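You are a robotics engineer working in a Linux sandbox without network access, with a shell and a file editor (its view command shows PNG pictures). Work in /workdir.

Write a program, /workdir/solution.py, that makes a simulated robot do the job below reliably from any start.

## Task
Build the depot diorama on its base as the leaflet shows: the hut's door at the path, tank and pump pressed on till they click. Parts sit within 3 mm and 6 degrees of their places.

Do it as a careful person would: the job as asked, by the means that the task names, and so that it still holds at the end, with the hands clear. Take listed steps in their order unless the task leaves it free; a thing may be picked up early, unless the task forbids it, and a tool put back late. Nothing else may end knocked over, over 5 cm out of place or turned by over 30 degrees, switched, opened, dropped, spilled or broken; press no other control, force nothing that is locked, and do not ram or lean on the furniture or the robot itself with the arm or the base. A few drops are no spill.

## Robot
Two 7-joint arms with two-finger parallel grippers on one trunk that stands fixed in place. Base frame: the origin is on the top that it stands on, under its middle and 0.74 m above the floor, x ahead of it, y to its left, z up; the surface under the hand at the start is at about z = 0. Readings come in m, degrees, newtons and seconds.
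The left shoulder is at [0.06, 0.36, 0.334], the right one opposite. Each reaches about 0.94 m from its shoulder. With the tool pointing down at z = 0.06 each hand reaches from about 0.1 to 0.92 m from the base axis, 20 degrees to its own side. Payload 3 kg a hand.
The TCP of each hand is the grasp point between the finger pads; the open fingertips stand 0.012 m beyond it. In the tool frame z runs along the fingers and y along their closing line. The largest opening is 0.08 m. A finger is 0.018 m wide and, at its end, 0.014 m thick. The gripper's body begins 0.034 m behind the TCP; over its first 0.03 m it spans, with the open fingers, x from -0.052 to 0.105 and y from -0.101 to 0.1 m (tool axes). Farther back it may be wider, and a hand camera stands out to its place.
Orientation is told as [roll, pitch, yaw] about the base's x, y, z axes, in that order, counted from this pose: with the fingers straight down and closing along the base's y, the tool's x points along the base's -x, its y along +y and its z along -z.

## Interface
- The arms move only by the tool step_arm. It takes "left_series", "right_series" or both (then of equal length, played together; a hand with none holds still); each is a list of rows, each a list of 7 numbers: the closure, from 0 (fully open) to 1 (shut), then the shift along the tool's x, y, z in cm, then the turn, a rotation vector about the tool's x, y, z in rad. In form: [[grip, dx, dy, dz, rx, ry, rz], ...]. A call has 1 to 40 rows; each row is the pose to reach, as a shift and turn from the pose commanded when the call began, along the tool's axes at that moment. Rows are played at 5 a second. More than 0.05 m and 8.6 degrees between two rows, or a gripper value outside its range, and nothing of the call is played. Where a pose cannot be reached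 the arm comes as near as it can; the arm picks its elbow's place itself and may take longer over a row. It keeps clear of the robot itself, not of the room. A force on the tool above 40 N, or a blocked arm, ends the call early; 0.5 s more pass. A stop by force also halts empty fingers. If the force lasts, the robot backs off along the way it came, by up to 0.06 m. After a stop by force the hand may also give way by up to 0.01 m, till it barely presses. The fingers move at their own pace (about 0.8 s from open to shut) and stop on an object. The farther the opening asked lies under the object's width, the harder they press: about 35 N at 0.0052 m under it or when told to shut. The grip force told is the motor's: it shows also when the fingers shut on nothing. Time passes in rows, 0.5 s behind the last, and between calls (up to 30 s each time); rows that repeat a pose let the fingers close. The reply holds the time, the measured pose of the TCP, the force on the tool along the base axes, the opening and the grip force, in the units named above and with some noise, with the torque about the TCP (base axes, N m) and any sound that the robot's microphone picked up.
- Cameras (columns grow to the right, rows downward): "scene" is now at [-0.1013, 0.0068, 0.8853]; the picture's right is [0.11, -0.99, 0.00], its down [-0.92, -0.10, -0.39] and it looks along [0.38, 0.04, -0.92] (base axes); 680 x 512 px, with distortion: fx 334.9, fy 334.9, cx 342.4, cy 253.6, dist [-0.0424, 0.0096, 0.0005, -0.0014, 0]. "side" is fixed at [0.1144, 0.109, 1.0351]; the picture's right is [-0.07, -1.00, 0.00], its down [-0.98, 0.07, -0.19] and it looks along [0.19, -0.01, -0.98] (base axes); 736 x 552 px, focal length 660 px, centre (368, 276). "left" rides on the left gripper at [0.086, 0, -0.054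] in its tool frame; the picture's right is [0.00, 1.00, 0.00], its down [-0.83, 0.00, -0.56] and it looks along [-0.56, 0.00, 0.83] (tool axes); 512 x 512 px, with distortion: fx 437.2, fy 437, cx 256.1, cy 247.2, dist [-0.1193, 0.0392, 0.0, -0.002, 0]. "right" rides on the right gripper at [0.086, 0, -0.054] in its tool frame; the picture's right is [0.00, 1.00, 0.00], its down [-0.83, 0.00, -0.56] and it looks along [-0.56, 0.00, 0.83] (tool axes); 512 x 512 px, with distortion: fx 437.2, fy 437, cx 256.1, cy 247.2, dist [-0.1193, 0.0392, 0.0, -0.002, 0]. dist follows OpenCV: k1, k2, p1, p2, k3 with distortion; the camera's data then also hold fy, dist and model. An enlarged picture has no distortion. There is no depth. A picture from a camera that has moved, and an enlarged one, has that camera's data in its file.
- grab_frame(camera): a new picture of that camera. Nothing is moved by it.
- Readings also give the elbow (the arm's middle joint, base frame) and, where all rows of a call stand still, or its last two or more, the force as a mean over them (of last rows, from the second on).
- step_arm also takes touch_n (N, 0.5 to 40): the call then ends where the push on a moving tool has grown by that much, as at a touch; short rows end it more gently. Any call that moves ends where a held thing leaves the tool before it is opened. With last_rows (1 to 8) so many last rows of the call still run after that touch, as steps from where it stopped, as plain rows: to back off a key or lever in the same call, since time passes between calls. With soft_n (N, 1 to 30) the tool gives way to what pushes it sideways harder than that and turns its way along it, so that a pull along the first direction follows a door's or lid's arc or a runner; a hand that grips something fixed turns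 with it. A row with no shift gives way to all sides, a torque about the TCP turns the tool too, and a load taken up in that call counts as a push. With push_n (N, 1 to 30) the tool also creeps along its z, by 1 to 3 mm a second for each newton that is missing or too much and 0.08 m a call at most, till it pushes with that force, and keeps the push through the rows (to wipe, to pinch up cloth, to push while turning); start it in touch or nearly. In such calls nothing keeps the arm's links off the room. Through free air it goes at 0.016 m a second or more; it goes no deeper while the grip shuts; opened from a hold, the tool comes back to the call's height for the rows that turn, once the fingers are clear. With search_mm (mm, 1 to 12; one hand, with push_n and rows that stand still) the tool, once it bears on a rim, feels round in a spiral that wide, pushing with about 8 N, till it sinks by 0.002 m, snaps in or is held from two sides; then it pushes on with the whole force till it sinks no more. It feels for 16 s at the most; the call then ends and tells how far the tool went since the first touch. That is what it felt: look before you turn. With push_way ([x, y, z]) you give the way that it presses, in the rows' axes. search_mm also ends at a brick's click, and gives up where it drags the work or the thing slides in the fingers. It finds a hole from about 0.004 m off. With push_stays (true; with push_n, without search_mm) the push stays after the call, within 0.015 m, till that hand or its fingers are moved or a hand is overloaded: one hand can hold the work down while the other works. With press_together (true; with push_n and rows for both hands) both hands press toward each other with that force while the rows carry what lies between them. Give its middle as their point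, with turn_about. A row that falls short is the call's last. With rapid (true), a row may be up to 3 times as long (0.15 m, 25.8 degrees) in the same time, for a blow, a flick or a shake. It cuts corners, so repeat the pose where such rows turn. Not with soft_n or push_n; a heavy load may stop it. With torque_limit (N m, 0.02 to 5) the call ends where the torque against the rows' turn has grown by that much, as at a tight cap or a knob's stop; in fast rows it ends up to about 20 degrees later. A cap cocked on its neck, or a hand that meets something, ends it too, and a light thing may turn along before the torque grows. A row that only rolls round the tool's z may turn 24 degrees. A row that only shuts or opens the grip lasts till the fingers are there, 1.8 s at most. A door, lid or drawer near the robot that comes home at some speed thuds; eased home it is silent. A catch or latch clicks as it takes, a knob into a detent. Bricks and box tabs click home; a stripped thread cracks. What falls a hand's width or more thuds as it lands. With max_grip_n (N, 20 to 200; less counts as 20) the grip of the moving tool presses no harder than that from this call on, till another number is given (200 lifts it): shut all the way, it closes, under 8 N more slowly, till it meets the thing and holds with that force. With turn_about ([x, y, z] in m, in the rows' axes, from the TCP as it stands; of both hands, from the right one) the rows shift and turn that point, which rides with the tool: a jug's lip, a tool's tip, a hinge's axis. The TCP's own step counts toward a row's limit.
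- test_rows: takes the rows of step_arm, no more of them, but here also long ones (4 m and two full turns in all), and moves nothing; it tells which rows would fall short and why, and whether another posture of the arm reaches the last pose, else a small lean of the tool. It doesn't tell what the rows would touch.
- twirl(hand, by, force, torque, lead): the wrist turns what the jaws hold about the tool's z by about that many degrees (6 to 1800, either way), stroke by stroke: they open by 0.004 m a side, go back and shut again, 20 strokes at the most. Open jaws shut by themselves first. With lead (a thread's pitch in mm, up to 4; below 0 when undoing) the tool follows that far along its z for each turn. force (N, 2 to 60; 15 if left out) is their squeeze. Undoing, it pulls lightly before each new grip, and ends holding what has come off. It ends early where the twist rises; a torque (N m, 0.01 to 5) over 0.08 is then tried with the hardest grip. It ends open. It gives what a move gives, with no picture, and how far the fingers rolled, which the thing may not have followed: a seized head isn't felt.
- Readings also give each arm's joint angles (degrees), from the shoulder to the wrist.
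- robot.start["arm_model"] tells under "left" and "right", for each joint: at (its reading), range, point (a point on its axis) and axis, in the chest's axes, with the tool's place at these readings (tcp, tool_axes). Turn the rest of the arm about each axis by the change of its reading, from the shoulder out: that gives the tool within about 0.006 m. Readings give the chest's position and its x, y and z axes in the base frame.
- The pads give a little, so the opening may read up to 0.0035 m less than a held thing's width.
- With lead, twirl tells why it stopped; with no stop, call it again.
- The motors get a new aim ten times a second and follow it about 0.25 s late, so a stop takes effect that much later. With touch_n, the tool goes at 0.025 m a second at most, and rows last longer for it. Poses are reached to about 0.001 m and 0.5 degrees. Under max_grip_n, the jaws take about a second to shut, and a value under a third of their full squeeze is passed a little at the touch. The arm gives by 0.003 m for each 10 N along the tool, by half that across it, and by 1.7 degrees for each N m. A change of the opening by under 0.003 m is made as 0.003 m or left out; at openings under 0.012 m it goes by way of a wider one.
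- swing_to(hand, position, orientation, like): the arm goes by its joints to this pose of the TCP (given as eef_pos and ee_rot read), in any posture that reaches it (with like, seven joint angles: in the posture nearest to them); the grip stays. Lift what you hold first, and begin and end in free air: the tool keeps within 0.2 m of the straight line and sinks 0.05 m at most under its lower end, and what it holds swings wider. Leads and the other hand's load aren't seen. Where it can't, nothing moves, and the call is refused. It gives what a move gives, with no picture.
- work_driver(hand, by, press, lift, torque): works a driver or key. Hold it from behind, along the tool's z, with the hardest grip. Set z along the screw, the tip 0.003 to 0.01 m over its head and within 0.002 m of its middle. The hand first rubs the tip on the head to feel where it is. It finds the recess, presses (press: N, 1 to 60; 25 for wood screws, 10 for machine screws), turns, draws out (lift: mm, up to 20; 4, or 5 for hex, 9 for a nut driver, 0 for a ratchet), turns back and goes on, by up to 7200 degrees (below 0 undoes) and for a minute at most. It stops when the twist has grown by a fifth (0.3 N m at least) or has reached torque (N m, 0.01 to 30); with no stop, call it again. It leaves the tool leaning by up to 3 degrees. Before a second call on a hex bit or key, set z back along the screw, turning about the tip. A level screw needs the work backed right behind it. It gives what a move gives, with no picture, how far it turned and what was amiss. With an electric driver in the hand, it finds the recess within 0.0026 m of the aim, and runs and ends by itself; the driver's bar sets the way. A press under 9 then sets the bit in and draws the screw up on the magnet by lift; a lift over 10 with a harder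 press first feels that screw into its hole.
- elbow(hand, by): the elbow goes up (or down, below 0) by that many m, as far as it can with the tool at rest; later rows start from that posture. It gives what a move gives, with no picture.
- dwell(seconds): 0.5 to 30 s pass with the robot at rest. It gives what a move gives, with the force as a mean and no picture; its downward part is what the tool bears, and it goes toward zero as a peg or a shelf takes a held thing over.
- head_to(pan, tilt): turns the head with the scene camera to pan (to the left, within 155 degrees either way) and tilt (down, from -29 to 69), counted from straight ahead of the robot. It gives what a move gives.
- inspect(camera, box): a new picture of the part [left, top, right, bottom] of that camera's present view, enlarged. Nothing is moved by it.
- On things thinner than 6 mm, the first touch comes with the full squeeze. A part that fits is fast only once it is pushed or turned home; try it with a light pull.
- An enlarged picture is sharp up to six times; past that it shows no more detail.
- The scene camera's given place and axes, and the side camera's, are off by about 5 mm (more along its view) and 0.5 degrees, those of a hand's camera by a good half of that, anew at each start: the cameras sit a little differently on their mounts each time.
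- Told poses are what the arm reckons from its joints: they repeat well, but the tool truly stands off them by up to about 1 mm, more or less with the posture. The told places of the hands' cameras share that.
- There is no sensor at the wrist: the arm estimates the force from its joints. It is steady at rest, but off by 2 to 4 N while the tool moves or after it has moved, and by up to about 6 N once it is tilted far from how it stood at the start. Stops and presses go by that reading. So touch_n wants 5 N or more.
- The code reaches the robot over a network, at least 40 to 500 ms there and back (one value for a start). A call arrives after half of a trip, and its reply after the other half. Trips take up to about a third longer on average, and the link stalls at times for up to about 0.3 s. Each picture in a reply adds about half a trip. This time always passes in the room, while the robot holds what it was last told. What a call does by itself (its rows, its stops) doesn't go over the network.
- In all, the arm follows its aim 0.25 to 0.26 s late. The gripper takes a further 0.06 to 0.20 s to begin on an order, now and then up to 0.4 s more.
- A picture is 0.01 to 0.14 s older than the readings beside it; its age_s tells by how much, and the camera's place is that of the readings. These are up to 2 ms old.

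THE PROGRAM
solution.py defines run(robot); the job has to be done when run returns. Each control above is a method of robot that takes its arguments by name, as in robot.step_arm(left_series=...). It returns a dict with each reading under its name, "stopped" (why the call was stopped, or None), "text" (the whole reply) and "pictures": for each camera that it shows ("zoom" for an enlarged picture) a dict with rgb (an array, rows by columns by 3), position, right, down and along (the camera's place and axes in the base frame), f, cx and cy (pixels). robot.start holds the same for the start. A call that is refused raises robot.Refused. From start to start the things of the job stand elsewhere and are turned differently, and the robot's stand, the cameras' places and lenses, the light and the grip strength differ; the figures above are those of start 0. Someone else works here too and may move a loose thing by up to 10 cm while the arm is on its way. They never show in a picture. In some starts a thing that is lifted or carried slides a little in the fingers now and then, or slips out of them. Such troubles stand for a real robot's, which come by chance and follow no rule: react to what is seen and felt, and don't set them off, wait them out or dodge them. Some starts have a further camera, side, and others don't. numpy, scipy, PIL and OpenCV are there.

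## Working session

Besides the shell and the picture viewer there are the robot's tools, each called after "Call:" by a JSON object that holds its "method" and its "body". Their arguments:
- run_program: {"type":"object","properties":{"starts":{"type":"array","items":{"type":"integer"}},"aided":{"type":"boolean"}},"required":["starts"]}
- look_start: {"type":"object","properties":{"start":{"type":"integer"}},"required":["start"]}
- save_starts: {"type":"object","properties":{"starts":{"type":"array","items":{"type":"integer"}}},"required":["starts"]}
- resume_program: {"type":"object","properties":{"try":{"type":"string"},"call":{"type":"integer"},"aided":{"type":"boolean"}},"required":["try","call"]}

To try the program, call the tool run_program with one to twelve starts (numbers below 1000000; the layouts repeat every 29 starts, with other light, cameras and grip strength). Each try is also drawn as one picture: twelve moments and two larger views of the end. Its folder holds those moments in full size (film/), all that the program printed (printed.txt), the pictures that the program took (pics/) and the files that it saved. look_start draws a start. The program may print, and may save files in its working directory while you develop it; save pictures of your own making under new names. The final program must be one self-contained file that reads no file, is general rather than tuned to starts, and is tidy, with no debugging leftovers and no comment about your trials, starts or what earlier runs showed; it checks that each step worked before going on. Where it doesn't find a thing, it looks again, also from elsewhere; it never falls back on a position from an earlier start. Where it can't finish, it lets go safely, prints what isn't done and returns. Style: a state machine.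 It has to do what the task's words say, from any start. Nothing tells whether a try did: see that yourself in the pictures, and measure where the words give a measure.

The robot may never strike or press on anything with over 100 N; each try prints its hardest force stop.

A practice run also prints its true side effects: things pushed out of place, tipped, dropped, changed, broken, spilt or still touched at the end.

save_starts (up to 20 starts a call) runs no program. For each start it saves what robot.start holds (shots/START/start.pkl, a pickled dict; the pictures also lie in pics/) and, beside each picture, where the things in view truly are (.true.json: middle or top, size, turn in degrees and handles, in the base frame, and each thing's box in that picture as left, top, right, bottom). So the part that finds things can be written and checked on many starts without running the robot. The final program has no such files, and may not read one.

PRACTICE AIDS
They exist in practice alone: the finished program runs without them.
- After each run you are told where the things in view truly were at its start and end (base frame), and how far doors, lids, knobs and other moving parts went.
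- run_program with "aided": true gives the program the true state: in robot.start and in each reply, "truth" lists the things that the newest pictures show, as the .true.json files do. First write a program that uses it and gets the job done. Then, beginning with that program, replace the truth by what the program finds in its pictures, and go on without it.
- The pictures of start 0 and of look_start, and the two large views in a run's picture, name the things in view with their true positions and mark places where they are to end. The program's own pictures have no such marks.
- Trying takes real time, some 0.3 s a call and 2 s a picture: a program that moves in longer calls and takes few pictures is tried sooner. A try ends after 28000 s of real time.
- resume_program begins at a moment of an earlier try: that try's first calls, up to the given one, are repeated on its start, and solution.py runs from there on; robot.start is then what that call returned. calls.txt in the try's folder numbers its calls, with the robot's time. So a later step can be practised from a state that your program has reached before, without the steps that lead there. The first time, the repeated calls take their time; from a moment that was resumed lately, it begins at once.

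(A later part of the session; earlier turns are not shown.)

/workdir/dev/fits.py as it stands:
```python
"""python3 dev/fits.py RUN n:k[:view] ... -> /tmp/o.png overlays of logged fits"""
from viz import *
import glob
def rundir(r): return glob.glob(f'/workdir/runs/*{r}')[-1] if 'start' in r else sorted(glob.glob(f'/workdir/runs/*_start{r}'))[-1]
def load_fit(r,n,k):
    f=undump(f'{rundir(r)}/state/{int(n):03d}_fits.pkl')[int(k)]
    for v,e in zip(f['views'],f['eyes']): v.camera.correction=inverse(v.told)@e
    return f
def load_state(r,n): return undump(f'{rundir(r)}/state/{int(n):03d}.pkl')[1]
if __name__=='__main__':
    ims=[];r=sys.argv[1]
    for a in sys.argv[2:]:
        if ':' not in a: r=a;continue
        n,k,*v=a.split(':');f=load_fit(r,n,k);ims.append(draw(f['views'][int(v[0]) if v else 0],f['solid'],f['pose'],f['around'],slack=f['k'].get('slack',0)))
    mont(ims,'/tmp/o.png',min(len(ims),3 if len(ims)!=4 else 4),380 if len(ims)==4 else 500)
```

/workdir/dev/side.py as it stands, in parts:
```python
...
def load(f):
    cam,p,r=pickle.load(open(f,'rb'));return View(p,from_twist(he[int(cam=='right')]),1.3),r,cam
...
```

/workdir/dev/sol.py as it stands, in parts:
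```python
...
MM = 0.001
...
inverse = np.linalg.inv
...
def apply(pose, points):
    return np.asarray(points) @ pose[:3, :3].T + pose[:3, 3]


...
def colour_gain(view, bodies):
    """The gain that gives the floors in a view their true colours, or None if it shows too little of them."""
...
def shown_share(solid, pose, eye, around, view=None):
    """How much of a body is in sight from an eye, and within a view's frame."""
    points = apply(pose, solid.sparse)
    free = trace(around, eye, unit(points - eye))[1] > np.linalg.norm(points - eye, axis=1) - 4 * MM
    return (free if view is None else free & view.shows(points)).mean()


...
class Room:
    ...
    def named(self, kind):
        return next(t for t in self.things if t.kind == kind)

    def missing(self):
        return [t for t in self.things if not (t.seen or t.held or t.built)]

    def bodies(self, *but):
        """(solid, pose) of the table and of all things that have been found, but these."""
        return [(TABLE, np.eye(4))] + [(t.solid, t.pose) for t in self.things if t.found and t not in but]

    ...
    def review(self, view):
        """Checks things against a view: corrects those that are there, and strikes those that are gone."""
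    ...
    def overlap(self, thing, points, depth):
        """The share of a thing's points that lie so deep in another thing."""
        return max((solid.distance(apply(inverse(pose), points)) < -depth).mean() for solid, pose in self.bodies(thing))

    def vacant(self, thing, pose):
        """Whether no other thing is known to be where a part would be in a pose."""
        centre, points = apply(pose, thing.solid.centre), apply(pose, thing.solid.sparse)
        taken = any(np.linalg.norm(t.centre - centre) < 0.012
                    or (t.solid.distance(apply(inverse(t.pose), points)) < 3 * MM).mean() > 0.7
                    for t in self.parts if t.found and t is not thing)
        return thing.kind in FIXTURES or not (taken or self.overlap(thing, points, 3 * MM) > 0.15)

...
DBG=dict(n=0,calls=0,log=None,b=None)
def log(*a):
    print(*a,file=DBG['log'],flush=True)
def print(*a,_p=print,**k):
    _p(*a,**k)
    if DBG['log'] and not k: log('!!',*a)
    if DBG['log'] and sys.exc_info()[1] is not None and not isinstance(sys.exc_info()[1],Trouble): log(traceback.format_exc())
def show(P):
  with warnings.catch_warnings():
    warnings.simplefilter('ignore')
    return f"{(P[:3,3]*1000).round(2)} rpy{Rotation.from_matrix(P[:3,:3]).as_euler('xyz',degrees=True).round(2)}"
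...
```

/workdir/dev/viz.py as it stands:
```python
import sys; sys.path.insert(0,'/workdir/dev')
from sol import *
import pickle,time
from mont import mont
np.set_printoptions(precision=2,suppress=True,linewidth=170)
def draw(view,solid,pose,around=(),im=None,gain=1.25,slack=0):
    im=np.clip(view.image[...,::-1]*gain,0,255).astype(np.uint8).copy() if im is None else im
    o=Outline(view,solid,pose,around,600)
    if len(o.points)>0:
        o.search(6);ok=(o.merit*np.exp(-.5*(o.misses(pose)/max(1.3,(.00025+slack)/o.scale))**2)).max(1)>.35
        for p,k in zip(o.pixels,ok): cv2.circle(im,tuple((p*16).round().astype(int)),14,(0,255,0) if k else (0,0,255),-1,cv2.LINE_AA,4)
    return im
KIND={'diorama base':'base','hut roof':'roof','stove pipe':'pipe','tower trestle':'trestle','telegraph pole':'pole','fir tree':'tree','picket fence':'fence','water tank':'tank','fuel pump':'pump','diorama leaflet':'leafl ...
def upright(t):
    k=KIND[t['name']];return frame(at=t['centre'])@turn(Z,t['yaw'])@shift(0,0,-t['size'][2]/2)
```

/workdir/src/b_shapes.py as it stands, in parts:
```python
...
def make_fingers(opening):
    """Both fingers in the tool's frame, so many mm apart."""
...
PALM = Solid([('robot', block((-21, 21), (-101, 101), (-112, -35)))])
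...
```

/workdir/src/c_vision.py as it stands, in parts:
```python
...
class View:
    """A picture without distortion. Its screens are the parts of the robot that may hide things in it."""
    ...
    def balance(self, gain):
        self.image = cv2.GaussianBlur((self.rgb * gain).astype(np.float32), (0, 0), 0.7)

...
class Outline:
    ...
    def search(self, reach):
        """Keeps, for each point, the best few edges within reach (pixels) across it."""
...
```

View /tmp/o.png

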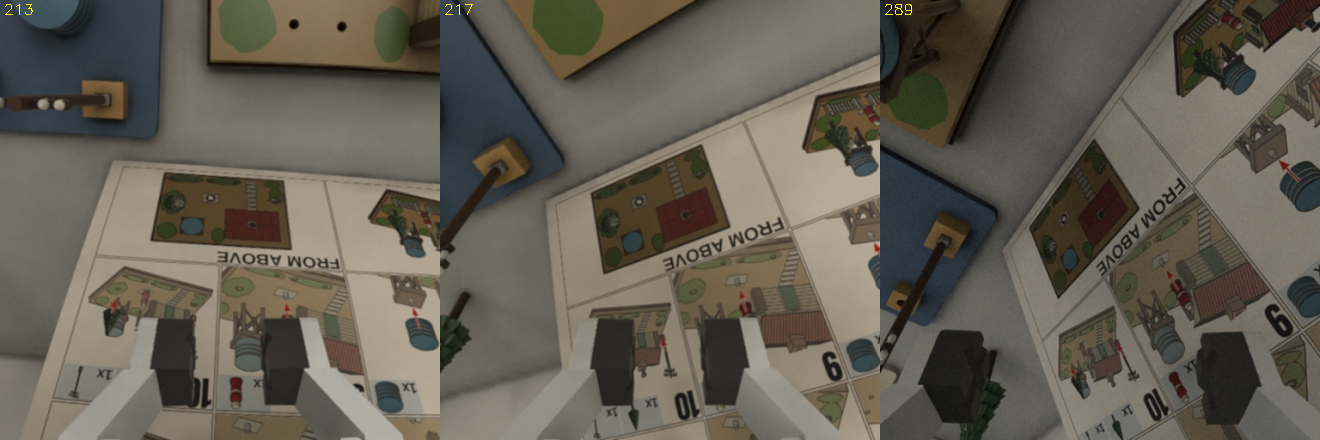

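```bash
cd /workdir; cat src/f_search.py | sed -n 1,225p; grep -n -i "leaflet" src/b_shapes.py src/c_vision.py src/j_steps.py
```

```text
# ------------------------------------------------ finding things in pictures

FLOORS = [MATERIALS.index(m) for m in ('table', 'board', 'ground', 'grass', 'stone')]
SCREENS = [MATERIALS.index(m) for m in ('robot', 'rubber', 'paper', 'figure')]
STRANGE = 9.0  # the misfit of a colour that no known body explains
CELL = 2.5 * MM


class Balls:
    """An arm as a body that hides things."""

    def __init__(self, centres, radii):
        self.centres, self.radii = centres, radii

    def cast(self, origin, rays):
        to = self.centres - origin
        along = rays @ to.T
        hit = ((to * to).sum(1) - along ** 2 < self.radii ** 2) & (along > 0)
        ray = np.flatnonzero(hit.any(1))
        depth = np.where(hit[ray], along[ray], np.inf).min(1)
        return ray, depth, np.full(len(ray), MATERIALS.index('robot')), np.tile(Z, (len(ray), 1))


def lattice(low, high, step):
    return np.stack(np.meshgrid(*(np.arange(a, b, step) for a, b in zip(low, high))), -1)


def best_of(scored, count):
    return sorted(scored, key=lambda entry: -entry[0])[:count]


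def colour_gain(view, bodies):
    """The gain that gives the floors in a view their true colours, or None if it shows too little of them."""
    pixels = lattice((8, 8), view.size - 8, view.size[0] / 28).reshape(-1, 2)
    body, _, material, normal = trace(bodies + view.screens, view.eye, view.rays(pixels))
    floor = (body >= 0) & np.isin(material, FLOORS[:3]) & (normal[:, 2] > 0.9)
    columns, rows = pixels[floor].astype(int).T
    gains = np.log(ALBEDO[material[floor]] / (cv2.blur(view.rgb, (5, 5))[rows, columns] + 0.5))
    level = gains.mean(1, keepdims=True)
    likely = (np.abs(gains - level).max(1) < 0.2) & (np.abs(level[:, 0]) < 1)
    gains, spread = gains[likely], ((gains - level) / 0.04 + level / 0.35)[likely]
    alike = np.linalg.norm(spread[:, None] - spread, axis=-1) < 1
    if len(gains) < 25 or alike.sum(1).max() < 25:
        return None
    return np.exp(np.median(gains[alike[alike.sum(1).argmax()]], axis=0))


def resting_turns(kind):
    """For each way that a thing can rest, the orientations to try; and the degrees between them."""
    if kind == 'leaflet':
        return [[turn(Z, -90 + yaw) for yaw in (0, -10, 10, -20, 20, -30, 30)]], 10
    step = 10 if kind in FIXTURES else 15
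    upright = [turn(Z, yaw) for yaw in range(0, 360 // (FOLDS[kind] or 360), step)]
    return [upright] + [[turn(Z, yaw) @ turn(*lie) for yaw in range(0, 360, step)] for lie in LIES.get(kind, ())], step


def set_on(solid, rotation, place, level):
    """The pose of a body so turned, with its centre over a place and its lowest point on a level."""
    centre = apply(rotation, solid.centre)
    return shift(*(place[:2] - centre[:2]), level - apply(rotation, solid.outer)[:, 2].min()) @ rotation


class Sketch:
    """A view in coarse cells, set against what the known bodies would show there."""

    def __init__(self, view, bodies, cell):
        self.view = view
        across = view.size[0] * view.pixel_size(view.on_level(view.size / 2, 0))
        self.stride = view.size[0] / np.clip(across / cell, 100, 260)
        self.shape = tuple((view.size / self.stride).astype(int)[::-1])
        small = cv2.resize(view.image, None, fx=1 / self.stride, fy=1 / self.stride, interpolation=cv2.INTER_AREA)
        self.tones = tone(small[:self.shape[0], :self.shape[1]]).reshape(-1, 3)
        self.rays = view.rays(self.pixels(lattice((0, 0), self.shape[::-1], 1).reshape(-1, 2)))
        self.depth, self.level = np.full(len(self.rays), np.inf), np.zeros(len(self.rays))
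        self.misfit, self.hidden = np.zeros(len(self.rays)), np.ones(len(self.rays), bool)
        self.material, self.likeness = np.full(len(self.rays), -1), {}
        self.add(bodies + view.screens)

    @property
    def strange(self):
        return ((self.misfit >= STRANGE) & ~self.hidden).reshape(self.shape)

    def pixels(self, cells):
        return (cells + 0.5) * self.stride - 0.5

    def add(self, bodies):
        _, depth, material, normal = trace(bodies, self.view.eye, self.rays)
        new = depth < self.depth
        self.depth[new], self.material[new] = depth[new], material[new]
        self.hidden[new] = np.isin(material[new], SCREENS)
        self.misfit[new] = np.minimum(unlike(self.tones[new], shaded(material[new], normal[new])), STRANGE)
        floor = new & np.isin(material, FLOORS)
        self.level[floor] = self.view.eye[2] + depth[floor] * self.rays[floor, 2]

    def evidence(self, kind):
        """For each material of a thing and each cell, how much better (to 1) or worse (to -1) it would explain that.

        The maps have an empty border, and the last one is for what lies beside the thing.
        """
        maps = np.zeros((len(MATERIALS) + 1, *np.add(self.shape, 2)), np.float32)
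        for material in set(LOOKS[kind].materials):
            if material not in self.likeness:
                self.likeness[material] = np.minimum.reduce(
                    [unlike(self.tones, tone(light * ALBEDO[material])) for light in (0.62, 1)]).clip(0, 1.3 * STRANGE)
            better = (self.misfit - self.likeness[material]) / (self.misfit + self.likeness[material] + 1)
            explained = (self.material == material) & (better > 0)
            maps[material, 1:-1, 1:-1] = np.where(self.hidden | explained, 0, better).reshape(self.shape)
        maps[-1] = -maps.max(0) * (kind not in FIXTURES)
        return maps

    def span(self, length):
        """A length on the table in the view's middle, as an odd number of cells."""
        return int(length / self.view.pixel_size(self.view.on_level(self.view.size / 2, 0)) / self.stride) | 1

    def clutter(self):
        """Cells in strange patches that are larger than any part."""
        def disc(size):
            return cv2.getStructuringElement(cv2.MORPH_ELLIPSE, (self.span(size),) * 2)

        odd = ((self.misfit > STRANGE / 3) & ~self.hidden).reshape(self.shape)
        patches = cv2.morphologyEx(odd.astype(np.uint8), cv2.MORPH_CLOSE, disc(0.02))
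        core = cv2.blur(patches.astype(np.float32), (self.span(0.13),) * 2, borderType=cv2.BORDER_REPLICATE) > 0.75
        return (cv2.dilate(core.astype(np.uint8), disc(0.1)) & patches).astype(bool)

    def stencil(self, solid, pose):
        """Cells spread over a body's picture, their materials, the cells of a rim round it, and each one's area."""
        corners = (self.view.project(apply(pose, solid.outer)) + 0.5) / self.stride - 0.5
        step = np.sqrt(np.prod(np.ptp(corners, axis=0)) / 500)
        near = int(1.2 / step) + 1
        cells = lattice(corners.min(0) - (near + 2) * step, corners.max(0) + (near + 2) * step, step)
        body, _, material, _ = trace([(solid, pose)], self.view.eye, self.view.rays(self.pixels(cells)).reshape(-1, 3))
        away = cv2.distanceTransform((body < 0).reshape(cells.shape[:2]).astype(np.uint8), cv2.DIST_L2, 3)
        return cells[away == 0], material[body == 0], cells[(away > near) & (away <= near + 2)], step ** 2

    def slide(self, solid, pose, maps, reach):
        """The best of the places within reach (m) of a pose: its evidence in m2 and as a share, and the pose."""
        cells, material, rim, area = self.stencil(solid, pose)
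        centre = apply(pose, solid.centre)
        moves = np.c_[lattice((-5, -5), (6, 6), 1).reshape(-1, 2) * reach / 5, np.zeros(121)]
        steps = (self.view.project(centre + moves) - self.view.project(centre)) / self.stride
        slid = np.clip((np.r_[cells, rim] + steps[:, None]).round().astype(int) + 1, 0, np.add(self.shape[::-1], 1))
        scores = maps[np.r_[material, np.full(len(rim), -1)], slid[..., 1], slid[..., 0]].sum(1)
        best = scores.argmax()
        return (scores[best] * area * (self.stride * self.view.pixel_size(centre)) ** 2,
                scores[best] / max(len(cells), 1), shift(*moves[best]) @ pose)

    def likely_spots(self, kind, maps, most, least):
        """(pixel, floor's level) of cells that have a thing's colours around them, and little else that is strange."""
        def around(cells, size):
            return cv2.blur(cells.astype(np.float32), (size | 1,) * 2, borderType=cv2.BORDER_CONSTANT)

        solid = LOOKS[kind]
        width, middle = self.span(1.6 * solid.radius), self.view.on_level(self.view.size / 2, 0)
        votes, promise = np.clip(3 * maps[:, 1:-1, 1:-1] - 0.6, 0, 1), np.zeros(self.shape)
        for lie in resting_turns(kind)[0]:
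            _, materials, _, area = self.stencil(solid, set_on(solid, lie[0], middle, 0))
            shares = np.sqrt(np.bincount(materials) * area) / width
            present = sum(np.tanh(around(votes[m], width) / shares[m] ** 2) * shares[m] for m in set(materials))
            promise = np.maximum(promise, present / max(shares.sum(), 1e-9))
        promise *= (1 - around(self.strange & (votes.max(0) == 0), 2 * width)) ** 2
        if kind not in FIXTURES:
            promise *= 1 - 0.75 * around(self.clutter(), width)
        promise = around(promise, width // 2)
        for _ in range(most):
            row, column = np.unravel_index(promise.argmax(), self.shape)
            if promise[row, column] < least:
                return
            cv2.circle(promise, (int(column), int(row)), int(0.8 * width), 0, -1)
            yield self.pixels(np.array([column, row])), self.level.reshape(self.shape)[row, column]

    def candidates(self, kind):
        """Poses in which a thing at rest would explain strange cells; the best first."""
        solid, maps, (turns, step), found = LOOKS[kind], self.evidence(kind), resting_turns(kind), []
        for pixel, level in self.likely_spots(kind, maps, 5, 0.05):
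            here = []
            for lie in turns:
                place = self.view.on_level(pixel, apply(set_on(solid, lie[0], Z, level), solid.centre)[2])
                tries = [self.slide(solid, set_on(solid, rotation, place, level), maps, 0.55 * solid.radius)
                         for rotation in lie]
                for _, share, pose in best_of(tries, 2):
                    turned = [about(apply(pose, solid.centre), turn(Z, step * k / 3)) @ pose for k in (-1, 0, 1)]
                    if share > 0:
                        here += best_of([self.slide(solid, p, maps, 0.1 * solid.radius) for p in turned], 1)
            found += best_of(here, 3)
        return [pose for _, share, pose in best_of(found, 8) if share > 0.1]


class Clue:
    """What a sketch tells of a part that lies near a place in any attitude."""

    def __init__(self, sketch, kind, place):
        self.sketch, self.view, self.solid = sketch, sketch.view, SOLIDS[kind]
        plain = sketch.evidence(kind)[:-1, 1:-1, 1:-1].max(0) < 0.25
        self.away = np.sqrt(cv2.distanceTransform(plain.astype(np.uint8), cv2.DIST_L2, 3)).ravel()
        passing = np.linalg.norm(np.cross(sketch.rays, place - self.view.eye), axis=1)
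        self.near = np.flatnonzero((passing < 1.3 * self.solid.radius + 0.02) & ~sketch.hidden)

    def stray(self, points):
        """How far points lie off the cells that have the part's colours. Hidden points count as a little off."""
        sketch = self.sketch
        cells = np.clip(self.view.project(points) / sketch.stride, 0, np.subtract(sketch.shape[::-1], 1)).astype(int)
        cells = cells[..., 1] * sketch.shape[1] + cells[..., 0]
        behind = np.linalg.norm(points - self.view.eye, axis=-1) > sketch.depth[cells] + 3 * MM
        return np.where(behind | sketch.hidden[cells], 2, self.away[cells])

    def gain(self, pose):
        """How much of the view's misfit the part would take away in a pose."""
        sketch = self.sketch
        _, depth, material, normal = trace([(self.solid, pose)], self.view.eye, sketch.rays[self.near])
        shown = depth < sketch.depth[self.near]
        misfit = unlike(sketch.tones[self.near[shown]], shaded(material[shown], normal[shown]))
        return (sketch.misfit[self.near[shown]] - np.minimum(misfit, STRANGE)).sum()


def free_candidates(solid, clues, place, count=300):
    """Poses near a place that agree with several clues, climbed to from random ones; then other attitudes there."""
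    turns = Rotation.from_quat(DICE.normal(size=(count, 4))).as_matrix()
    poses, least = np.array([frame(rot, place) for rot in turns]), np.inf
    for spread in np.geomspace(1, 0.08, 100):
        tries = poses @ [from_twist(step) for step in DICE.normal(0, spread * np.repeat([0.01, 0.5], 3), (count, 6))]
        points = (solid.sparse - solid.centre) @ tries[:, :3, :3].swapaxes(1, 2) + tries[:, None, :3, 3]
        costs = sum(clue.stray(points).mean(1) for clue in clues)
        poses, least = np.where((costs < least)[:, None, None], tries, poses), np.minimum(costs, least)
    best = sorted(poses, key=lambda pose: -sum(clue.gain(pose @ shift(*-solid.centre)) for clue in clues))[:12]
    return np.array(best + [frame(rot, np.mean(best, 0)[:3, 3]) for rot in turns[:120]]) @ shift(*-solid.centre)
src/b_shapes.py:282:def make_leaflet():
src/b_shapes.py:310:FIXTURES = ('base', 'yard board', 'hut board', 'leaflet')
src/b_shapes.py:319:    'pole': make_pole(), 'fence': make_fence(), 'leaflet': make_leaflet(),
src/b_shapes.py:335:# What a thing is recognised by: a board with its parts, the leaflet by its lowest figures.
src/b_shapes.py:336:LOOKS = {**SOLIDS, 'leaflet': Solid(SOLIDS['leaflet'].pieces[2:4] + [('paper', block((-92, 168), (-96, -95), (0, 1)))]),
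src/j_steps.py:1:# ------------------------------------------------------- the leaflet's steps
```

```bash
cd /workdir; sed -n 278,300p src/b_shapes.py; sed -n 330,349p src/b_shapes.py; sed -n 100,238p src/c_vision.py; cat > dev/tmp1.py <<'E'
from fits import *
import json,sys
DBG['log']=sys.stdout;DBG['fits']=[]
def pic(run,name,b):
    d=json.load(open(f'/workdir/runs/{run}/pics/{name}.json'));d['rgb']=cv2.imread(f'/workdir/runs/{run}/pics/{name}.png')[...,::-1].copy()
    h=name.split('_')[1];v=View(d,b.rig.cameras[h]);tool=v.told@inverse(b.rig.mount[h])
    v.screens=[(make_fingers(18),tool),(PALM,tool)]
    g=colour_gain(v,b.room.bodies())
    if g is not None: v.balance(g)
    return v
b=load_state('030_start62',51);room=b.room;roof=room.named('roof')
for n in ('213_right','216_right','217_right','218_right','220_right','221_right','288_left'):
    v=pic('029_start62',n,b)
    if roof.seen: print(n,'share',shown_share(roof.solid,roof.pose,v.eye,room.bodies(roof)+v.screens,v),'overlap',room.overlap(roof,apply(roof.pose,roof.solid.sparse),3*MM),'vacant',room.vacant(roof,roof.pose))
    room.review(v);room.search(v,room.missing())
    print(roof.seen,roof.known,roof.seen and show(roof.pose))
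E
cd dev; python3 tmp1.py | cut -c1-150
```

```text
    return Solid([('board', prism(rim, 0, 8))] + [('holder', slab(x, y, wx, wy, 8, top))
                                                  for x, y, wx, wy, top in holders], 4)


def make_leaflet():
    face = shift(0, -96, 1) @ turn(X, 62)
    prop = np.array([(x, y, z) for x in (-210, 210) for y, z in ((-93, 0), (45, 262), (96, 0))], float)
    figures = (((74, 11), (168, 11), (168, 79), (74, 79)), ((-92, 32), (-10, 13), (13, 49), (-10, 72), (-72, 78)),
               ((-201, 209), (-143, 194), (-128, 220), (-183, 231)))
    return Solid([('paper', prop), ('paper', apply(face, block((-210, 210), (0, 300), (-2, 0))))]
                 + [('figure', apply(face, prism(outline, 0, FILM))) for outline in figures], 10)


def make_mast():
    foot, bracket = lathe([(50, 0), (50, 50)]), block((-120, 72), (-28, 28), (50, 97))
    post = np.vstack([slab(8, 0, 32, 26, 90, 91), slab(-165, 0, 32, 26, 850, 851)])
    head = block((-170, -70), (-50, 50), (850, 950))
    return Solid([('robot', piece) for piece in (foot, post, bracket, head)], 8)


def make_fingers(opening):
    """Both fingers in the tool's frame, so many mm apart."""
    tip = [(s * x, z) for x, z in ((8.8, -5.6), (8.8, 8.4), (7.7, 10.7), (5.6, 12.2)) for s in (-1, 1)]
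         **dict.fromkeys(FIXTURES, 1)}
# The ways in which a thing can lie, beside standing upright.
LIES = {'pipe': ((Y, 85.5),), 'pump': ((Y, 91.4),), 'trestle': ((Y, 87.5), (Y, 154)),
        'tank': ((Y, 88.6), (Y, 161), (Y, 180)), 'tree': ((Y, 107), (Y, 68)), 'pole': ((X, 90),), 'fence': ((X, 90),),
        'roof': ((X, 126), (Y, 90), (X, 180)), **dict.fromkeys(WALLS, ((X, 90),))}
# What a thing is recognised by: a board with its parts, the leaflet by its lowest figures.
LOOKS = {**SOLIDS, 'leaflet': Solid(SOLIDS['leaflet'].pieces[2:4] + [('paper', block((-92, 168), (-96, -95), (0, 1)))]),
         **{board: Solid(SOLIDS[board].pieces + [(material, points + (x, y, BOARD_TOP)) for kind, x, y in holders
                                                 for material, points in SOLIDS[kind].pieces])
            for board, holders in HOLDERS.items()}}


def symmetries(kind, step):
    """The turns in which a thing looks alike; for a round one, every so many degrees."""
    return np.array([turn(Z, yaw) for yaw in range(0, 360, 360 // FOLDS[kind] if FOLDS[kind] else step)])


# What may point up in a thing at rest, in its own frame.
UPS = {kind: np.vstack([turn(*lie)[2] @ symmetries(kind, 2) for lie in ((Y, 0), *LIES.get(kind, ()))])[:, :3]
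       for kind in SOLIDS}
    return body, depth, material, normal


def shaded(material, normal):
    return tone(ALBEDO[material] * np.interp(normal[:, 2], (-1, 0, 1), (0.4, 0.7, 1))[:, None])


class Outline:
    """Points on the edges that a body should show in a view, and the edges found near them."""

    def __init__(self, view, solid, pose, around, count):
        self.view = view
        eye = apply(inverse(pose), view.eye)
        facing = np.einsum('ijk,ik->ij', solid.edge_normals, eye - solid.edges[:, 0]) > 0
        sharp = np.einsum('ij,ij->i', solid.edge_normals[:, 0], solid.edge_normals[:, 1]) < 0.75
        edges = solid.edges[(facing[:, 0] != facing[:, 1]) | (facing[:, 0] & sharp)]
        ends = view.project(apply(pose, edges))
        inside = np.clip(ends, 0, view.size)
        run = ends[:, 1] - ends[:, 0]
        step = max(3.0, np.linalg.norm(inside[:, 1] - inside[:, 0], axis=1).sum() / (3 * count))
        length = np.minimum(np.linalg.norm(run, axis=1), 3000)
        marks = np.diff(np.floor(np.r_[0, np.cumsum(length)] / step)).astype(int)
        edge = np.repeat(np.arange(len(edges)), marks)
        share = (np.arange(len(edge)) - np.repeat(np.cumsum(marks) - marks, marks) + 0.5) / marks[edge]
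        points = edges[edge, 0] + share[:, None] * (edges[edge, 1] - edges[edge, 0])
        keep = view.shows(apply(pose, points))
        points, across = points[keep], unit(run[edge[keep]]) @ [[0, 1], [-1, 0]]

        bodies = [(solid, pose)] + list(around) + view.screens
        offsets = apply(pose, points) - view.eye
        keep = trace(bodies, view.eye, unit(offsets))[1] > np.linalg.norm(offsets, axis=1) - 0.2 * MM
        points, across = points[keep], across[keep]
        pixels = view.project(apply(pose, points))
        sides = np.vstack([pixels - 1.6 * across, pixels + 1.6 * across])
        body, _, material, normal = trace(bodies, view.eye, view.rays(sides))
        own, tones = (body == 0).reshape(2, -1), shaded(material, normal).reshape(2, -1, 3)
        contrast = np.linalg.norm((tones[1] - tones[0]) * [1, 2, 2], axis=1)
        keep = own.any(0) & ((contrast > 0.25) | ~own.all(0)) & ~(body > len(around)).reshape(2, -1).any(0)
        self.points, self.across, self.pixels = points[keep], across[keep], pixels[keep]
        self.own, self.tones = own[:, keep], tones[:, keep]
        self.weight = np.clip(contrast[keep] / 0.4, 0.3, 1)
        self.scale = view.pixel_size(apply(pose, solid.centre))

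    def search(self, reach):
        """Keeps, for each point, the best few edges within reach (pixels) across it."""
        steps = np.arange(-reach - 4, reach + 5)
        line = self.view.sample(self.pixels[:, None] + steps[:, None] * self.across[:, None])
        rise = (line[:, 2:] - line[:, :-2])[:, 2:-2]
        level = rise.mean(-1, keepdims=True)
        rise = np.sqrt(level[..., 0] ** 2 + 1.5 * ((rise - level) ** 2).sum(-1))
        before, at, after = rise[:, :-2], rise[:, 1:-1], rise[:, 2:]
        place = steps[4:-4] + np.clip((after - before) / (2 * (2 * at - before - after) + 1e-6), -0.5, 0.5)
        tones = tone(line)
        sides = np.array([tones[:, 2:-6], tones[:, 6:-2]])
        seen = (sides[1] - sides[0]) * [1, 2, 2]
        strength = np.linalg.norm(seen, axis=-1)
        agree = np.einsum('ijk,ik->ij', unit(seen), unit((self.tones[1] - self.tones[0]) * [1, 2, 2]))
        wrong = 0.45 * unlike(sides, self.tones[:, :, None])
        swapped = np.clip(np.minimum(wrong, 12) - 3 * 0.45 * unlike(sides, self.tones[::-1, :, None]), 0, None)
        wrong = np.where(self.own[:, :, None], wrong, np.minimum(wrong, 6) * 0.4 + swapped).sum(0)
        merit = ((at >= before) & (at > after)) * np.clip((strength - 0.05) / 0.15, 0, 1)
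        merit = merit * np.clip(0.7 + 0.6 * agree, 0.25, 1) / (1 + (wrong / 9) ** 2)
        best = np.argsort(-merit, axis=1)[:, :4]
        self.merit = np.take_along_axis(merit, best, 1)
        self.found = np.take_along_axis(place, best, 1) + (self.pixels * self.across).sum(1)[:, None]

    def misses(self, pose):
        return self.found - (self.view.project(apply(pose, self.points)) * self.across).sum(1)[:, None]

    def slopes(self, pose, pivot):
        """How the points move across their edges with a shift, a turn about the pivot, and a swelling."""
        points, rot = apply(pose, self.points), self.view.pose[:3, :3]
        p = (points - self.view.eye) @ rot
        pull = np.c_[self.across, -(self.across * p[:, :2]).sum(1) / p[:, 2]] * (self.view.f / p[:, 2:]) @ rot.T
        return np.c_[pull, np.cross(points - pivot, pull), (1.0 * self.own[0] - self.own[1]) / self.scale]


class Fit:
    """A pose found in pictures. Its information matrix is for shifts, and turns about the body's centre."""

    def __init__(self, pose, quality=0.0, information=None, points=0):
        self.pose, self.quality, self.points = pose, quality, points
        self.information = np.zeros((6, 6)) if information is None else information

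    def beats(self, rival, caution=1.0):
        """Whether it is better than another fit by more than chance would make it."""
        return self.quality > rival.quality + caution * (0.03 + 0.9 / np.sqrt(self.points + 1))


def leeway(sideways, up, tilt, spin):
    """The information matrix of a pose known to so many mm and degrees."""
    return np.diag(1 / np.r_[np.array([sideways, sideways, up]) * MM, np.radians([tilt, tilt, spin])] ** 2)


def offset_from(pose, start, centre):
    """The shift of a body's centre and its turn from one pose to another, along the base's axes."""
    return np.r_[apply(pose, centre) - apply(start, centre),
                 cv2.Rodrigues(pose[:3, :3] @ start[:3, :3].T)[0].ravel()]


def nudged(pose, change, centre):
    """A pose changed by such an offset."""
    return shift(*change[:3]) @ about(apply(pose, centre), from_twist(np.r_[0, 0, 0, change[3:]])) @ pose


def fit_pose(solid, start, views, around, reach, prior, anchor=None, count=300, slack=0.0):
    """Moves a body from start till its edges lie on those of the views; its outline may swell a little.

    reach is how far off it may be (m); prior is what is known of its pose beside the views, about
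    anchor; slack is how truly the model renders its outline (m).
    """
    pose, anchor, swelling = start, start if anchor is None else anchor, 0.0
    for span in (reach, reach / 3, 0):
        outlines = [o for o in (Outline(v, solid, pose, around, count) for v in views) if len(o.points) > 4]
        if not outlines:
            return Fit(start)
        known = np.pad(prior, (0, 1))
        known[6, 6] = (0.05 * MM + 0.3 * slack + 0.2 * outlines[0].scale) ** -2
        for o in outlines:
            o.search(int(np.clip(max(span, 2 * slack) / o.scale + 3, 4, 90)))
        for width in np.geomspace(0.6, 0.04, 9):
            information, pull, matched = np.zeros((7, 7)), np.zeros(7), 0.0
            for o in outlines:
                sigma = max(0.7, width * span / o.scale, slack / o.scale)
                slopes = o.slopes(pose, apply(pose, solid.centre))
                miss = o.misses(pose) - swelling * slopes[:, 6:]
                like = o.merit * np.exp(-0.5 * (miss / sigma) ** 2)
                total = like.sum(1)
                weight = o.weight * total / (total + 0.2) / sigma ** 2 * min(1, 60 / len(total))
                information += (slopes.T * weight) @ slopes
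                pull += slopes.T @ (weight * (like * miss).sum(1) / (total + 1e-9))
                tight = max(1.3, (0.25 * MM + slack) / o.scale)
                matched += o.weight @ (o.merit * np.exp(-0.5 * (miss / tight) ** 2)).max(1)
            drift = np.r_[offset_from(pose, anchor, solid.centre), swelling]
            change = np.linalg.solve(information + known, pull - known @ drift)
            pose, swelling = nudged(pose, change[:6], solid.centre), swelling + change[6]
    information -= np.outer(information[6], information[6]) / (information[6, 6] + known[6, 6])
    return Fit(pose, matched / sum(o.weight.sum() for o in outlines), information[:6, :6],
               sum(len(o.points) for o in outlines))
213_right share 0.35 overlap 0.5875 vacant False
!! 213_right share 0.35 overlap 0.5875 vacant False
    fit#0 fitted leaflet q=0.58 n=325 d=[2.46 3.32 0.02] [0.   0.01 0.68]
    fit#1 fitted roof q=0.84 n=70 d=[ 9.81 -2.2   0.02] [ 0.73 -0.24 -1.24]
    fit#2 fitted roof q=0.14 n=163 d=[-2.21  8.38 18.36] [ 0.21 -1.23  4.32]
    fit#3 fitted pole q=0.70 n=203 d=[-1.01  0.71  0.17] [ 0.14  0.17 -4.24]
    fit#4 fitted pole q=0.13 n=181 d=[-1.18 -4.83  0.63] [-3.2   3.16  5.16]
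    fit#5 fitted pole q=0.24 n=187 d=[ 5.6  -2.    0.32] [2.92 4.2  7.85]
True True [555.53 -99.47  37.79] rpy[125.8   -0.74  85.98]
!! True True [555.53 -99.47  37.79] rpy[125.8   -0.74  85.98]
216_right share 0.1625 overlap 0.7125 vacant False
!! 216_right share 0.1625 overlap 0.7125 vacant False
    fit#6 fitted leaflet q=0.73 n=327 d=[-0.53 -8.68  1.58] [-0.1   0.09 -0.81]
    fit#7 fitted pole q=0.92 n=103 d=[-0.19  0.42 -0.24] [0.09 0.02 0.8 ]
    fit#8 fitted pole q=0.85 n=109 d=[-7.36  0.52 -0.21] [-0.4  -5.88 -3.36]
    fit#9 fitted pole q=0.93 n=104 d=[ 7.13 -0.13  0.06] [0.49 6.03 0.86]
True True [555.53 -99.47  37.79] rpy[125.8   -0.74  85.98]
!! True True [555.53 -99.47  37.79] rpy[125.8   -0.74  85.98]
217_right share 0.0875 overlap 0.775 vacant False
!! 217_right share 0.0875 overlap 0.775 vacant False
    fit#10 fitted leaflet q=0.73 n=326 d=[ 0.62 -0.16 -0.16] [ 0.01 -0.   -0.11]
    fit#11 fitted pole q=0.90 n=105 d=[0.15 0.01 0.03] [0.03 0.01 0.12]
    fit#12 fitted pole q=0.92 n=98 d=[-7.03  0.    0.03] [-0.13 -5.93  0.87]
    fit#13 fitted pole q=0.89 n=102 d=[ 7.47 -0.42  0.36] [0.38 6.   0.14]
True True [555.53 -99.47  37.79] rpy[125.8   -0.74  85.98]
!! True True [555.53 -99.47  37.79] rpy[125.8   -0.74  85.98]
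218_right share 0.0875 overlap 0.75 vacant False
!! 218_right share 0.0875 overlap 0.75 vacant False
    fit#14 fitted leaflet q=0.73 n=326 d=[-0.04  0.01  0.01] [-0.    0.    0.02]
    fit#15 fitted pole q=0.90 n=105 d=[-0.01 -0.01 -0.  ] [-0.01  0.03  0.06]
    fit#16 fitted pole q=0.89 n=100 d=[-6.94 -0.91  0.11] [ 0.9  -5.61  0.17]
    fit#17 fitted pole q=0.90 n=102 d=[ 7.31 -0.42  0.32] [0.31 6.02 0.05]
True True [555.53 -99.47  37.79] rpy[125.8   -0.74  85.98]
!! True True [555.53 -99.47  37.79] rpy[125.8   -0.74  85.98]
220_right share 0.0875 overlap 0.75 vacant False
!! 220_right share 0.0875 overlap 0.75 vacant False
    fit#18 fitted leaflet q=0.73 n=326 d=[-0.09  0.07  0.02] [-0.   -0.    0.01]
    fit#19 fitted pole q=0.90 n=105 d=[-0.01  0.03 -0.  ] [ 0.01 -0.01 -0.04]
    fit#20 fitted pole q=0.89 n=100 d=[-7.07 -0.41  0.08] [ 0.19 -5.81 -1.39]
    fit#21 fitted pole q=0.90 n=105 d=[ 7.31 -0.37  0.35] [0.29 5.98 0.04]
True True [555.53 -99.47  37.79] rpy[125.8   -0.74  85.98]
!! True True [555.53 -99.47  37.79] rpy[125.8   -0.74  85.98]
221_right share 0.0875 overlap 0.75 vacant False
!! 221_right share 0.0875 overlap 0.75 vacant False
    fit#22 fitted leaflet q=0.73 n=324 d=[ 0.11 -0.15 -0.1 ] [ 0.01 -0.   -0.05]
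    fit#23 fitted pole q=0.91 n=105 d=[ 0.01 -0.04 -0.  ] [-0.01  0.   -0.09]
    fit#24 fitted pole q=0.91 n=102 d=[-7.19 -0.03  0.03] [-0.28 -5.99  0.44]
    fit#25 fitted pole q=0.89 n=105 d=[ 7.32 -0.44  0.35] [ 0.28  5.98 -0.02]
True True [555.53 -99.47  37.79] rpy[125.8   -0.74  85.98]
!! True True [555.53 -99.47  37.79] rpy[125.8   -0.74  85.98]
288_left share 0.0875 overlap 0.75 vacant False
!! 288_left share 0.0875 overlap 0.75 vacant False
    fit#26 fitted leaflet q=0.67 n=423 d=[ 2.2  -2.43 -0.41] [ 0.04 -0.01 -0.53]
    fit#27 fitted pole q=0.84 n=134 d=[ 0.36 -0.26 -0.09] [-0.4  -0.34 -1.3 ]
    fit#28 fitted pole q=0.50 n=165 d=[-6.35  0.42  0.52] [ -1.65  -5.03 -15.35]
    fit#29 fitted pole q=0.85 n=125 d=[ 7.63 -1.45  0.22] [ 0.92  5.54 -1.39]
True True [555.53 -99.47  37.79] rpy[125.8   -0.74  85.98]
!! True True [555.53 -99.47  37.79] rpy[125.8   -0.74  85.98]
```

```bash
cd /workdir; cat > dev/t_mirage.py <<'E'
"""false sightings after the survey: parts whose place differs from where they were first planned for"""
from fits import *
import re
for d in sorted(sum([glob.glob(f'/workdir/runs/{r}_start*') for r in sys.argv[1:]],[])):
    r=d.split('/')[-1];L=open(d+'/log.txt').read();b=load_state(r,2);out=[];leaf=b.room.named('leaflet')
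    for kind in ('roof','tank','tree','trestle','pump','pipe'):
        m=re.search(rf'^\[(\d+)\] PLAN {kind}',L,re.M);t=b.room.named(kind)
        if not m or not t.seen: out.append(f'{kind} unseen');continue
        u=load_state(r,m[1]).room.named(kind)
        if np.linalg.norm(t.centre-u.centre)>.04 or u.mirages:
            out.append(f"{kind} {(t.centre*1000).round()}->{(u.centre*1000).round()} leaf{leaf.seen and (apply(inverse(leaf.pose),t.centre)*1000).round()} m{len(u.mirages)}")
    print(r,'' if leaf.seen else 'NOLEAF',out)
E
cd dev; python3 t_mirage.py 026 027 028 030; grep -n -B12 -A3 '!! Could not bring' ../runs/030_start64/log.txt | grep -v 'fit#' | cut -c1-190 | head -50
```

```text
026_start18  []
026_start24  ['tank [ 403. -105.   29.]->[ 405. -112.   29.] leaf[ 423. -235.   29.] m1']
026_start27  []
026_start33  []
026_start37  ['pipe [93. -1.  7.]->[ 535. -265.    7.] leaf[  40. -552.    7.] m1']
026_start38  ['tank [ 424. -290.   33.]->[ 420. -299.   29.] leaf[ 401. -234.   33.] m1']
026_start40  []
027_start29  ['pipe [ 487. -187.    7.]->[ 491. -183.   16.] leaf[306. -96.   7.] m1']
027_start30  []
027_start31  []
027_start32  ['trestle [204. -62.  60.]->[187. -68.  47.] leaf[  37. -439.   60.] m1']
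027_start34  []
027_start35  []
027_start36  []
027_start39  ['roof [554.  -0.  24.]->[207. 373.  33.] leaf[138. -63.  24.] m1', 'pipe [93.  1.  7.]->[ 572. -157.    7.] leaf[ 114. -523.    7.] m1']
027_start41  ['pipe [223. 128.  21.]->[240. 135.   7.] leaf[ 438. -412.   21.] m1']
027_start42  ['roof [134. 514.  32.]->[132. 516.  33.] leaf[-203. -428.   32.] m1', 'trestle [ 40. 125.  48.]->[560. -54.  47.] leaf[ 175. -562.   48.] m0']
027_start43  ['trestle [147.  25.  52.]->[145.  30.  47.] leaf[ 113. -483.   52.] m1']
027_start44  []
028_start45  []
028_start46  []
028_start47  []
028_start48  ['pipe [88. -6.  7.]->[ 455. -432.    7.] leaf[  21. -538.    7.] m1']
028_start49  []
028_start50  []
028_start51  ['trestle [129.  34.  51.]->[113.  29.  47.] leaf[ -12. -536.   51.] m1']
028_start52  []
028_start53  ['pipe [ 42. -33.  21.]->[279. -10.  29.] leaf[ 333. -590.   21.] m1']
028_start54  ['pipe [ 65. 125.  21.]->[ 74. 137.   7.] leaf[ 278. -564.   21.] m1']
028_start55  []
028_start56  []
030_start62  ['roof [565. -98.  24.]->[134.  59.  25.] leaf[126. -63.  24.] m1']
030_start64  ['tank [441. 176.  29.]->[442. 189.  29.] leaf[ 233. -212.   29.] m1']
1125-[130] GRASP pump call=354 t=702 cpu=137
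1126-  355 step_arm  r [367.14 -41.57 323.6 ] F[-0.2  1.1  0.6] o31.5 rows3 T[ 0.01  0.49 -0.08]  {'hardest press of base, trunk or arm so far': '41 N', 'stops so far': 1}
1127-  356 step_arm {'touch_n': 7} r [378.34  -6.37 304.7 ] F[0.1 0.9 1.1] o31.5 rows9 T[-0.13  0.42 -0.06]  {'hardest press of base, trunk or arm so far': '41 N', 'stops so far': 1}
1128-  357 step_arm  r [378.54  -6.67 304.5 ] F[ 1.2 -0.3  2.1] o16.6 rows3 T[-0.2   0.43 -0.04]  {'hardest press of base, trunk or arm so far': '41 N', 'stops so far': 1}
1129-  358 step_arm  l [384.32  18.6  286.98] F[ 2.4  0.6 -2.1] o33.0 rows3 T[ 0.05  0.45 -0.07]  {'hardest press of base, trunk or arm so far': '41 N', 'stops so far': 1}
1130-  359 step_arm  l [423.72  25.8  331.98] F[ 2.3 -0.2 -1.8] o33.0 rows8 T[ 0.16  0.46 -0.18]  {'hardest press of base, trunk or arm so far': '41 N', 'stops so far': 1}
1131-  360 step_arm {'touch_n': 12} l [428.72  31.8  332.58] F[ 2.4 -0.2 -2.4] o33.0 rows2 T[ 0.19  0.44 -0.16]  {'hardest press of base, trunk or arm so far': '41 N', 'stops so far': 1}
1132-  361 swing_to  l [453.37 273.19 450.99] F[ 0.4  0.9 -0.1] o33.0 dq1  {'hardest press of base, trunk or arm so far': '41 N', 'stops so far': 1}
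1133-  362 swing_to  l [331.42 458.73 547.9 ] F[ 2.3  0.4 -2.8] o33.0 dq0  {'hardest press of base, trunk or arm so far': '41 N', 'stops so far': 1}
1134-  363 grab_frame {'camera': 'right'}  
1136-[131] CARRY pump call=363 t=718 cpu=137
1137:!! Could not bring it to its goal: there is no clear way for the right arm.
1138-    move seat right cost 3.0 lean 62/22 w19.2 open31 grip [ 0.64  0.13 34.83] rpy[ 178.74  -22.09 -179.56]
1139-[132] RECOVER pump call=363 t=718 cpu=154
1140-[133] CARRY pump call=363 t=718 cpu=154
1141:!! Could not bring it to its goal: there is no clear way for the right arm.
1142-    move seat right cost 5.0 lean 62/22 w19.2 open31 grip [ 0.64  0.13 34.83] rpy[ 178.74  -22.09 -179.56]
1143-[134] RECOVER pump call=363 t=718 cpu=169
1144-[135] CARRY pump call=363 t=718 cpu=169
1145:!! Could not bring it to its goal: there is no clear way for the right arm.
1146-    move seat right cost 7.0 lean 62/22 w19.2 open31 grip [ 0.64  0.13 34.83] rpy[ 178.74  -22.09 -179.56]
1147-[136] RECOVER pump call=363 t=718 cpu=183
1148-[137] CARRY pump call=363 t=718 cpu=183
1149:!! Could not bring it to its goal: there is no clear way for the right arm.
1150-    move seat right cost 9.0 lean 62/22 w19.2 open31 grip [ 0.64  0.13 34.83] rpy[ 178.74  -22.09 -179.56]
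1151-[138] RECOVER pump call=363 t=718 cpu=195
1152-[139] CARRY pump call=363 t=718 cpu=195
```

```bash
cd /workdir; for f in runs/02[0-9]_*/log.txt runs/03*/log.txt; do a=$(grep -m1 -n "hardest press" $f | cut -c1-230); [ -n "$a" ] && echo "$f $a" && grep -o "hardest press[^,]*, trunk or arm so far': '[0-9]* N', 'stops so far': [0-9]*" $f | tail -1; done; grep -m1 -B22 -A3 "hardest press" runs/030_start64/log.txt | grep -v 'fit#' | cut -c1-260
```

```text
runs/030_start64/log.txt 909:  316 swing_to  r [  63.   -636.67  435.59] F[-0.5  1.4 -0.6] o58.5 dq37 stopped (right hand): the arm was blocked {'the right wrist leant on something, up to 44 N': '', 'hardest press of base, trunk or arm so far': '41 N', 's
hardest press of base, trunk or arm so far': '41 N', 'stops so far': 1
  306 step_arm {'touch_n': 25} l [272.45 152.81  65.15] F[ 0.5 -0.5 -1.8] o16.1 rows8 T[0.08 0.05 0.03]  
  307 grab_frame {'camera': 'left'}  
[112] CARRY pump call=307 t=585 cpu=96
  308 step_arm {'touch_n': 12} l [278.34 149.62  79.98] F[-0.1 -0.4 -2.3] o16.1 rows4 T[ 0.08 -0.1  -0.05]  
  309 swing_to  l [277.53 149.62 180.68] F[-0.1 -1.5 -2.4] o16.1 dq0  
  310 swing_to  l [173.47  44.93 216.63] F[ 1.8 -0.1 -1.9] o16.1 dq1  
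  311 swing_to  l [173.07  44.73  56.83] F[ 2.2 -0.1 -1.6] o16.1 dq1  
    move rest left cost 0.6 lean 28/28 w18.9 open24 grip [-12.58   0.02  38.59] rpy[-179.92   63.71 -179.05]
[113] EYE pump call=311 t=594 cpu=96
  312 grab_frame {'camera': 'left'}  
[114] WITNESS pump call=312 t=594 cpu=97
  313 grab_frame {'camera': 'left'}  
  314 swing_to  r [ 235.9  -591.48  498.58] F[0.6 2.2 0.1] o58.5 dq1  
  315 swing_to  r [  87.9  -649.07  445.48] F[0.2 1.8 1.5] o58.5 dq2  
  316 swing_to  r [  63.   -636.67  435.59] F[-0.5  1.4 -0.6] o58.5 dq37 stopped (right hand): the arm was blocked {'the right wrist leant on something, up to 44 N': '', 'hardest press of base, trunk or arm so far': '41 N', 'stops so far': 1, 'stopped (right h
  317 swing_to  r [-129.47 -469.53  439.64] F[-0.7  0.8 -0.8] o58.5 dq3  {'hardest press of base, trunk or arm so far': '41 N', 'stops so far': 1}
  318 inspect {'camera': 'right', 'box': [217, 202, 304, 289]}  {'5.86 times; it has an f, cx and cy of its own': ''}
```

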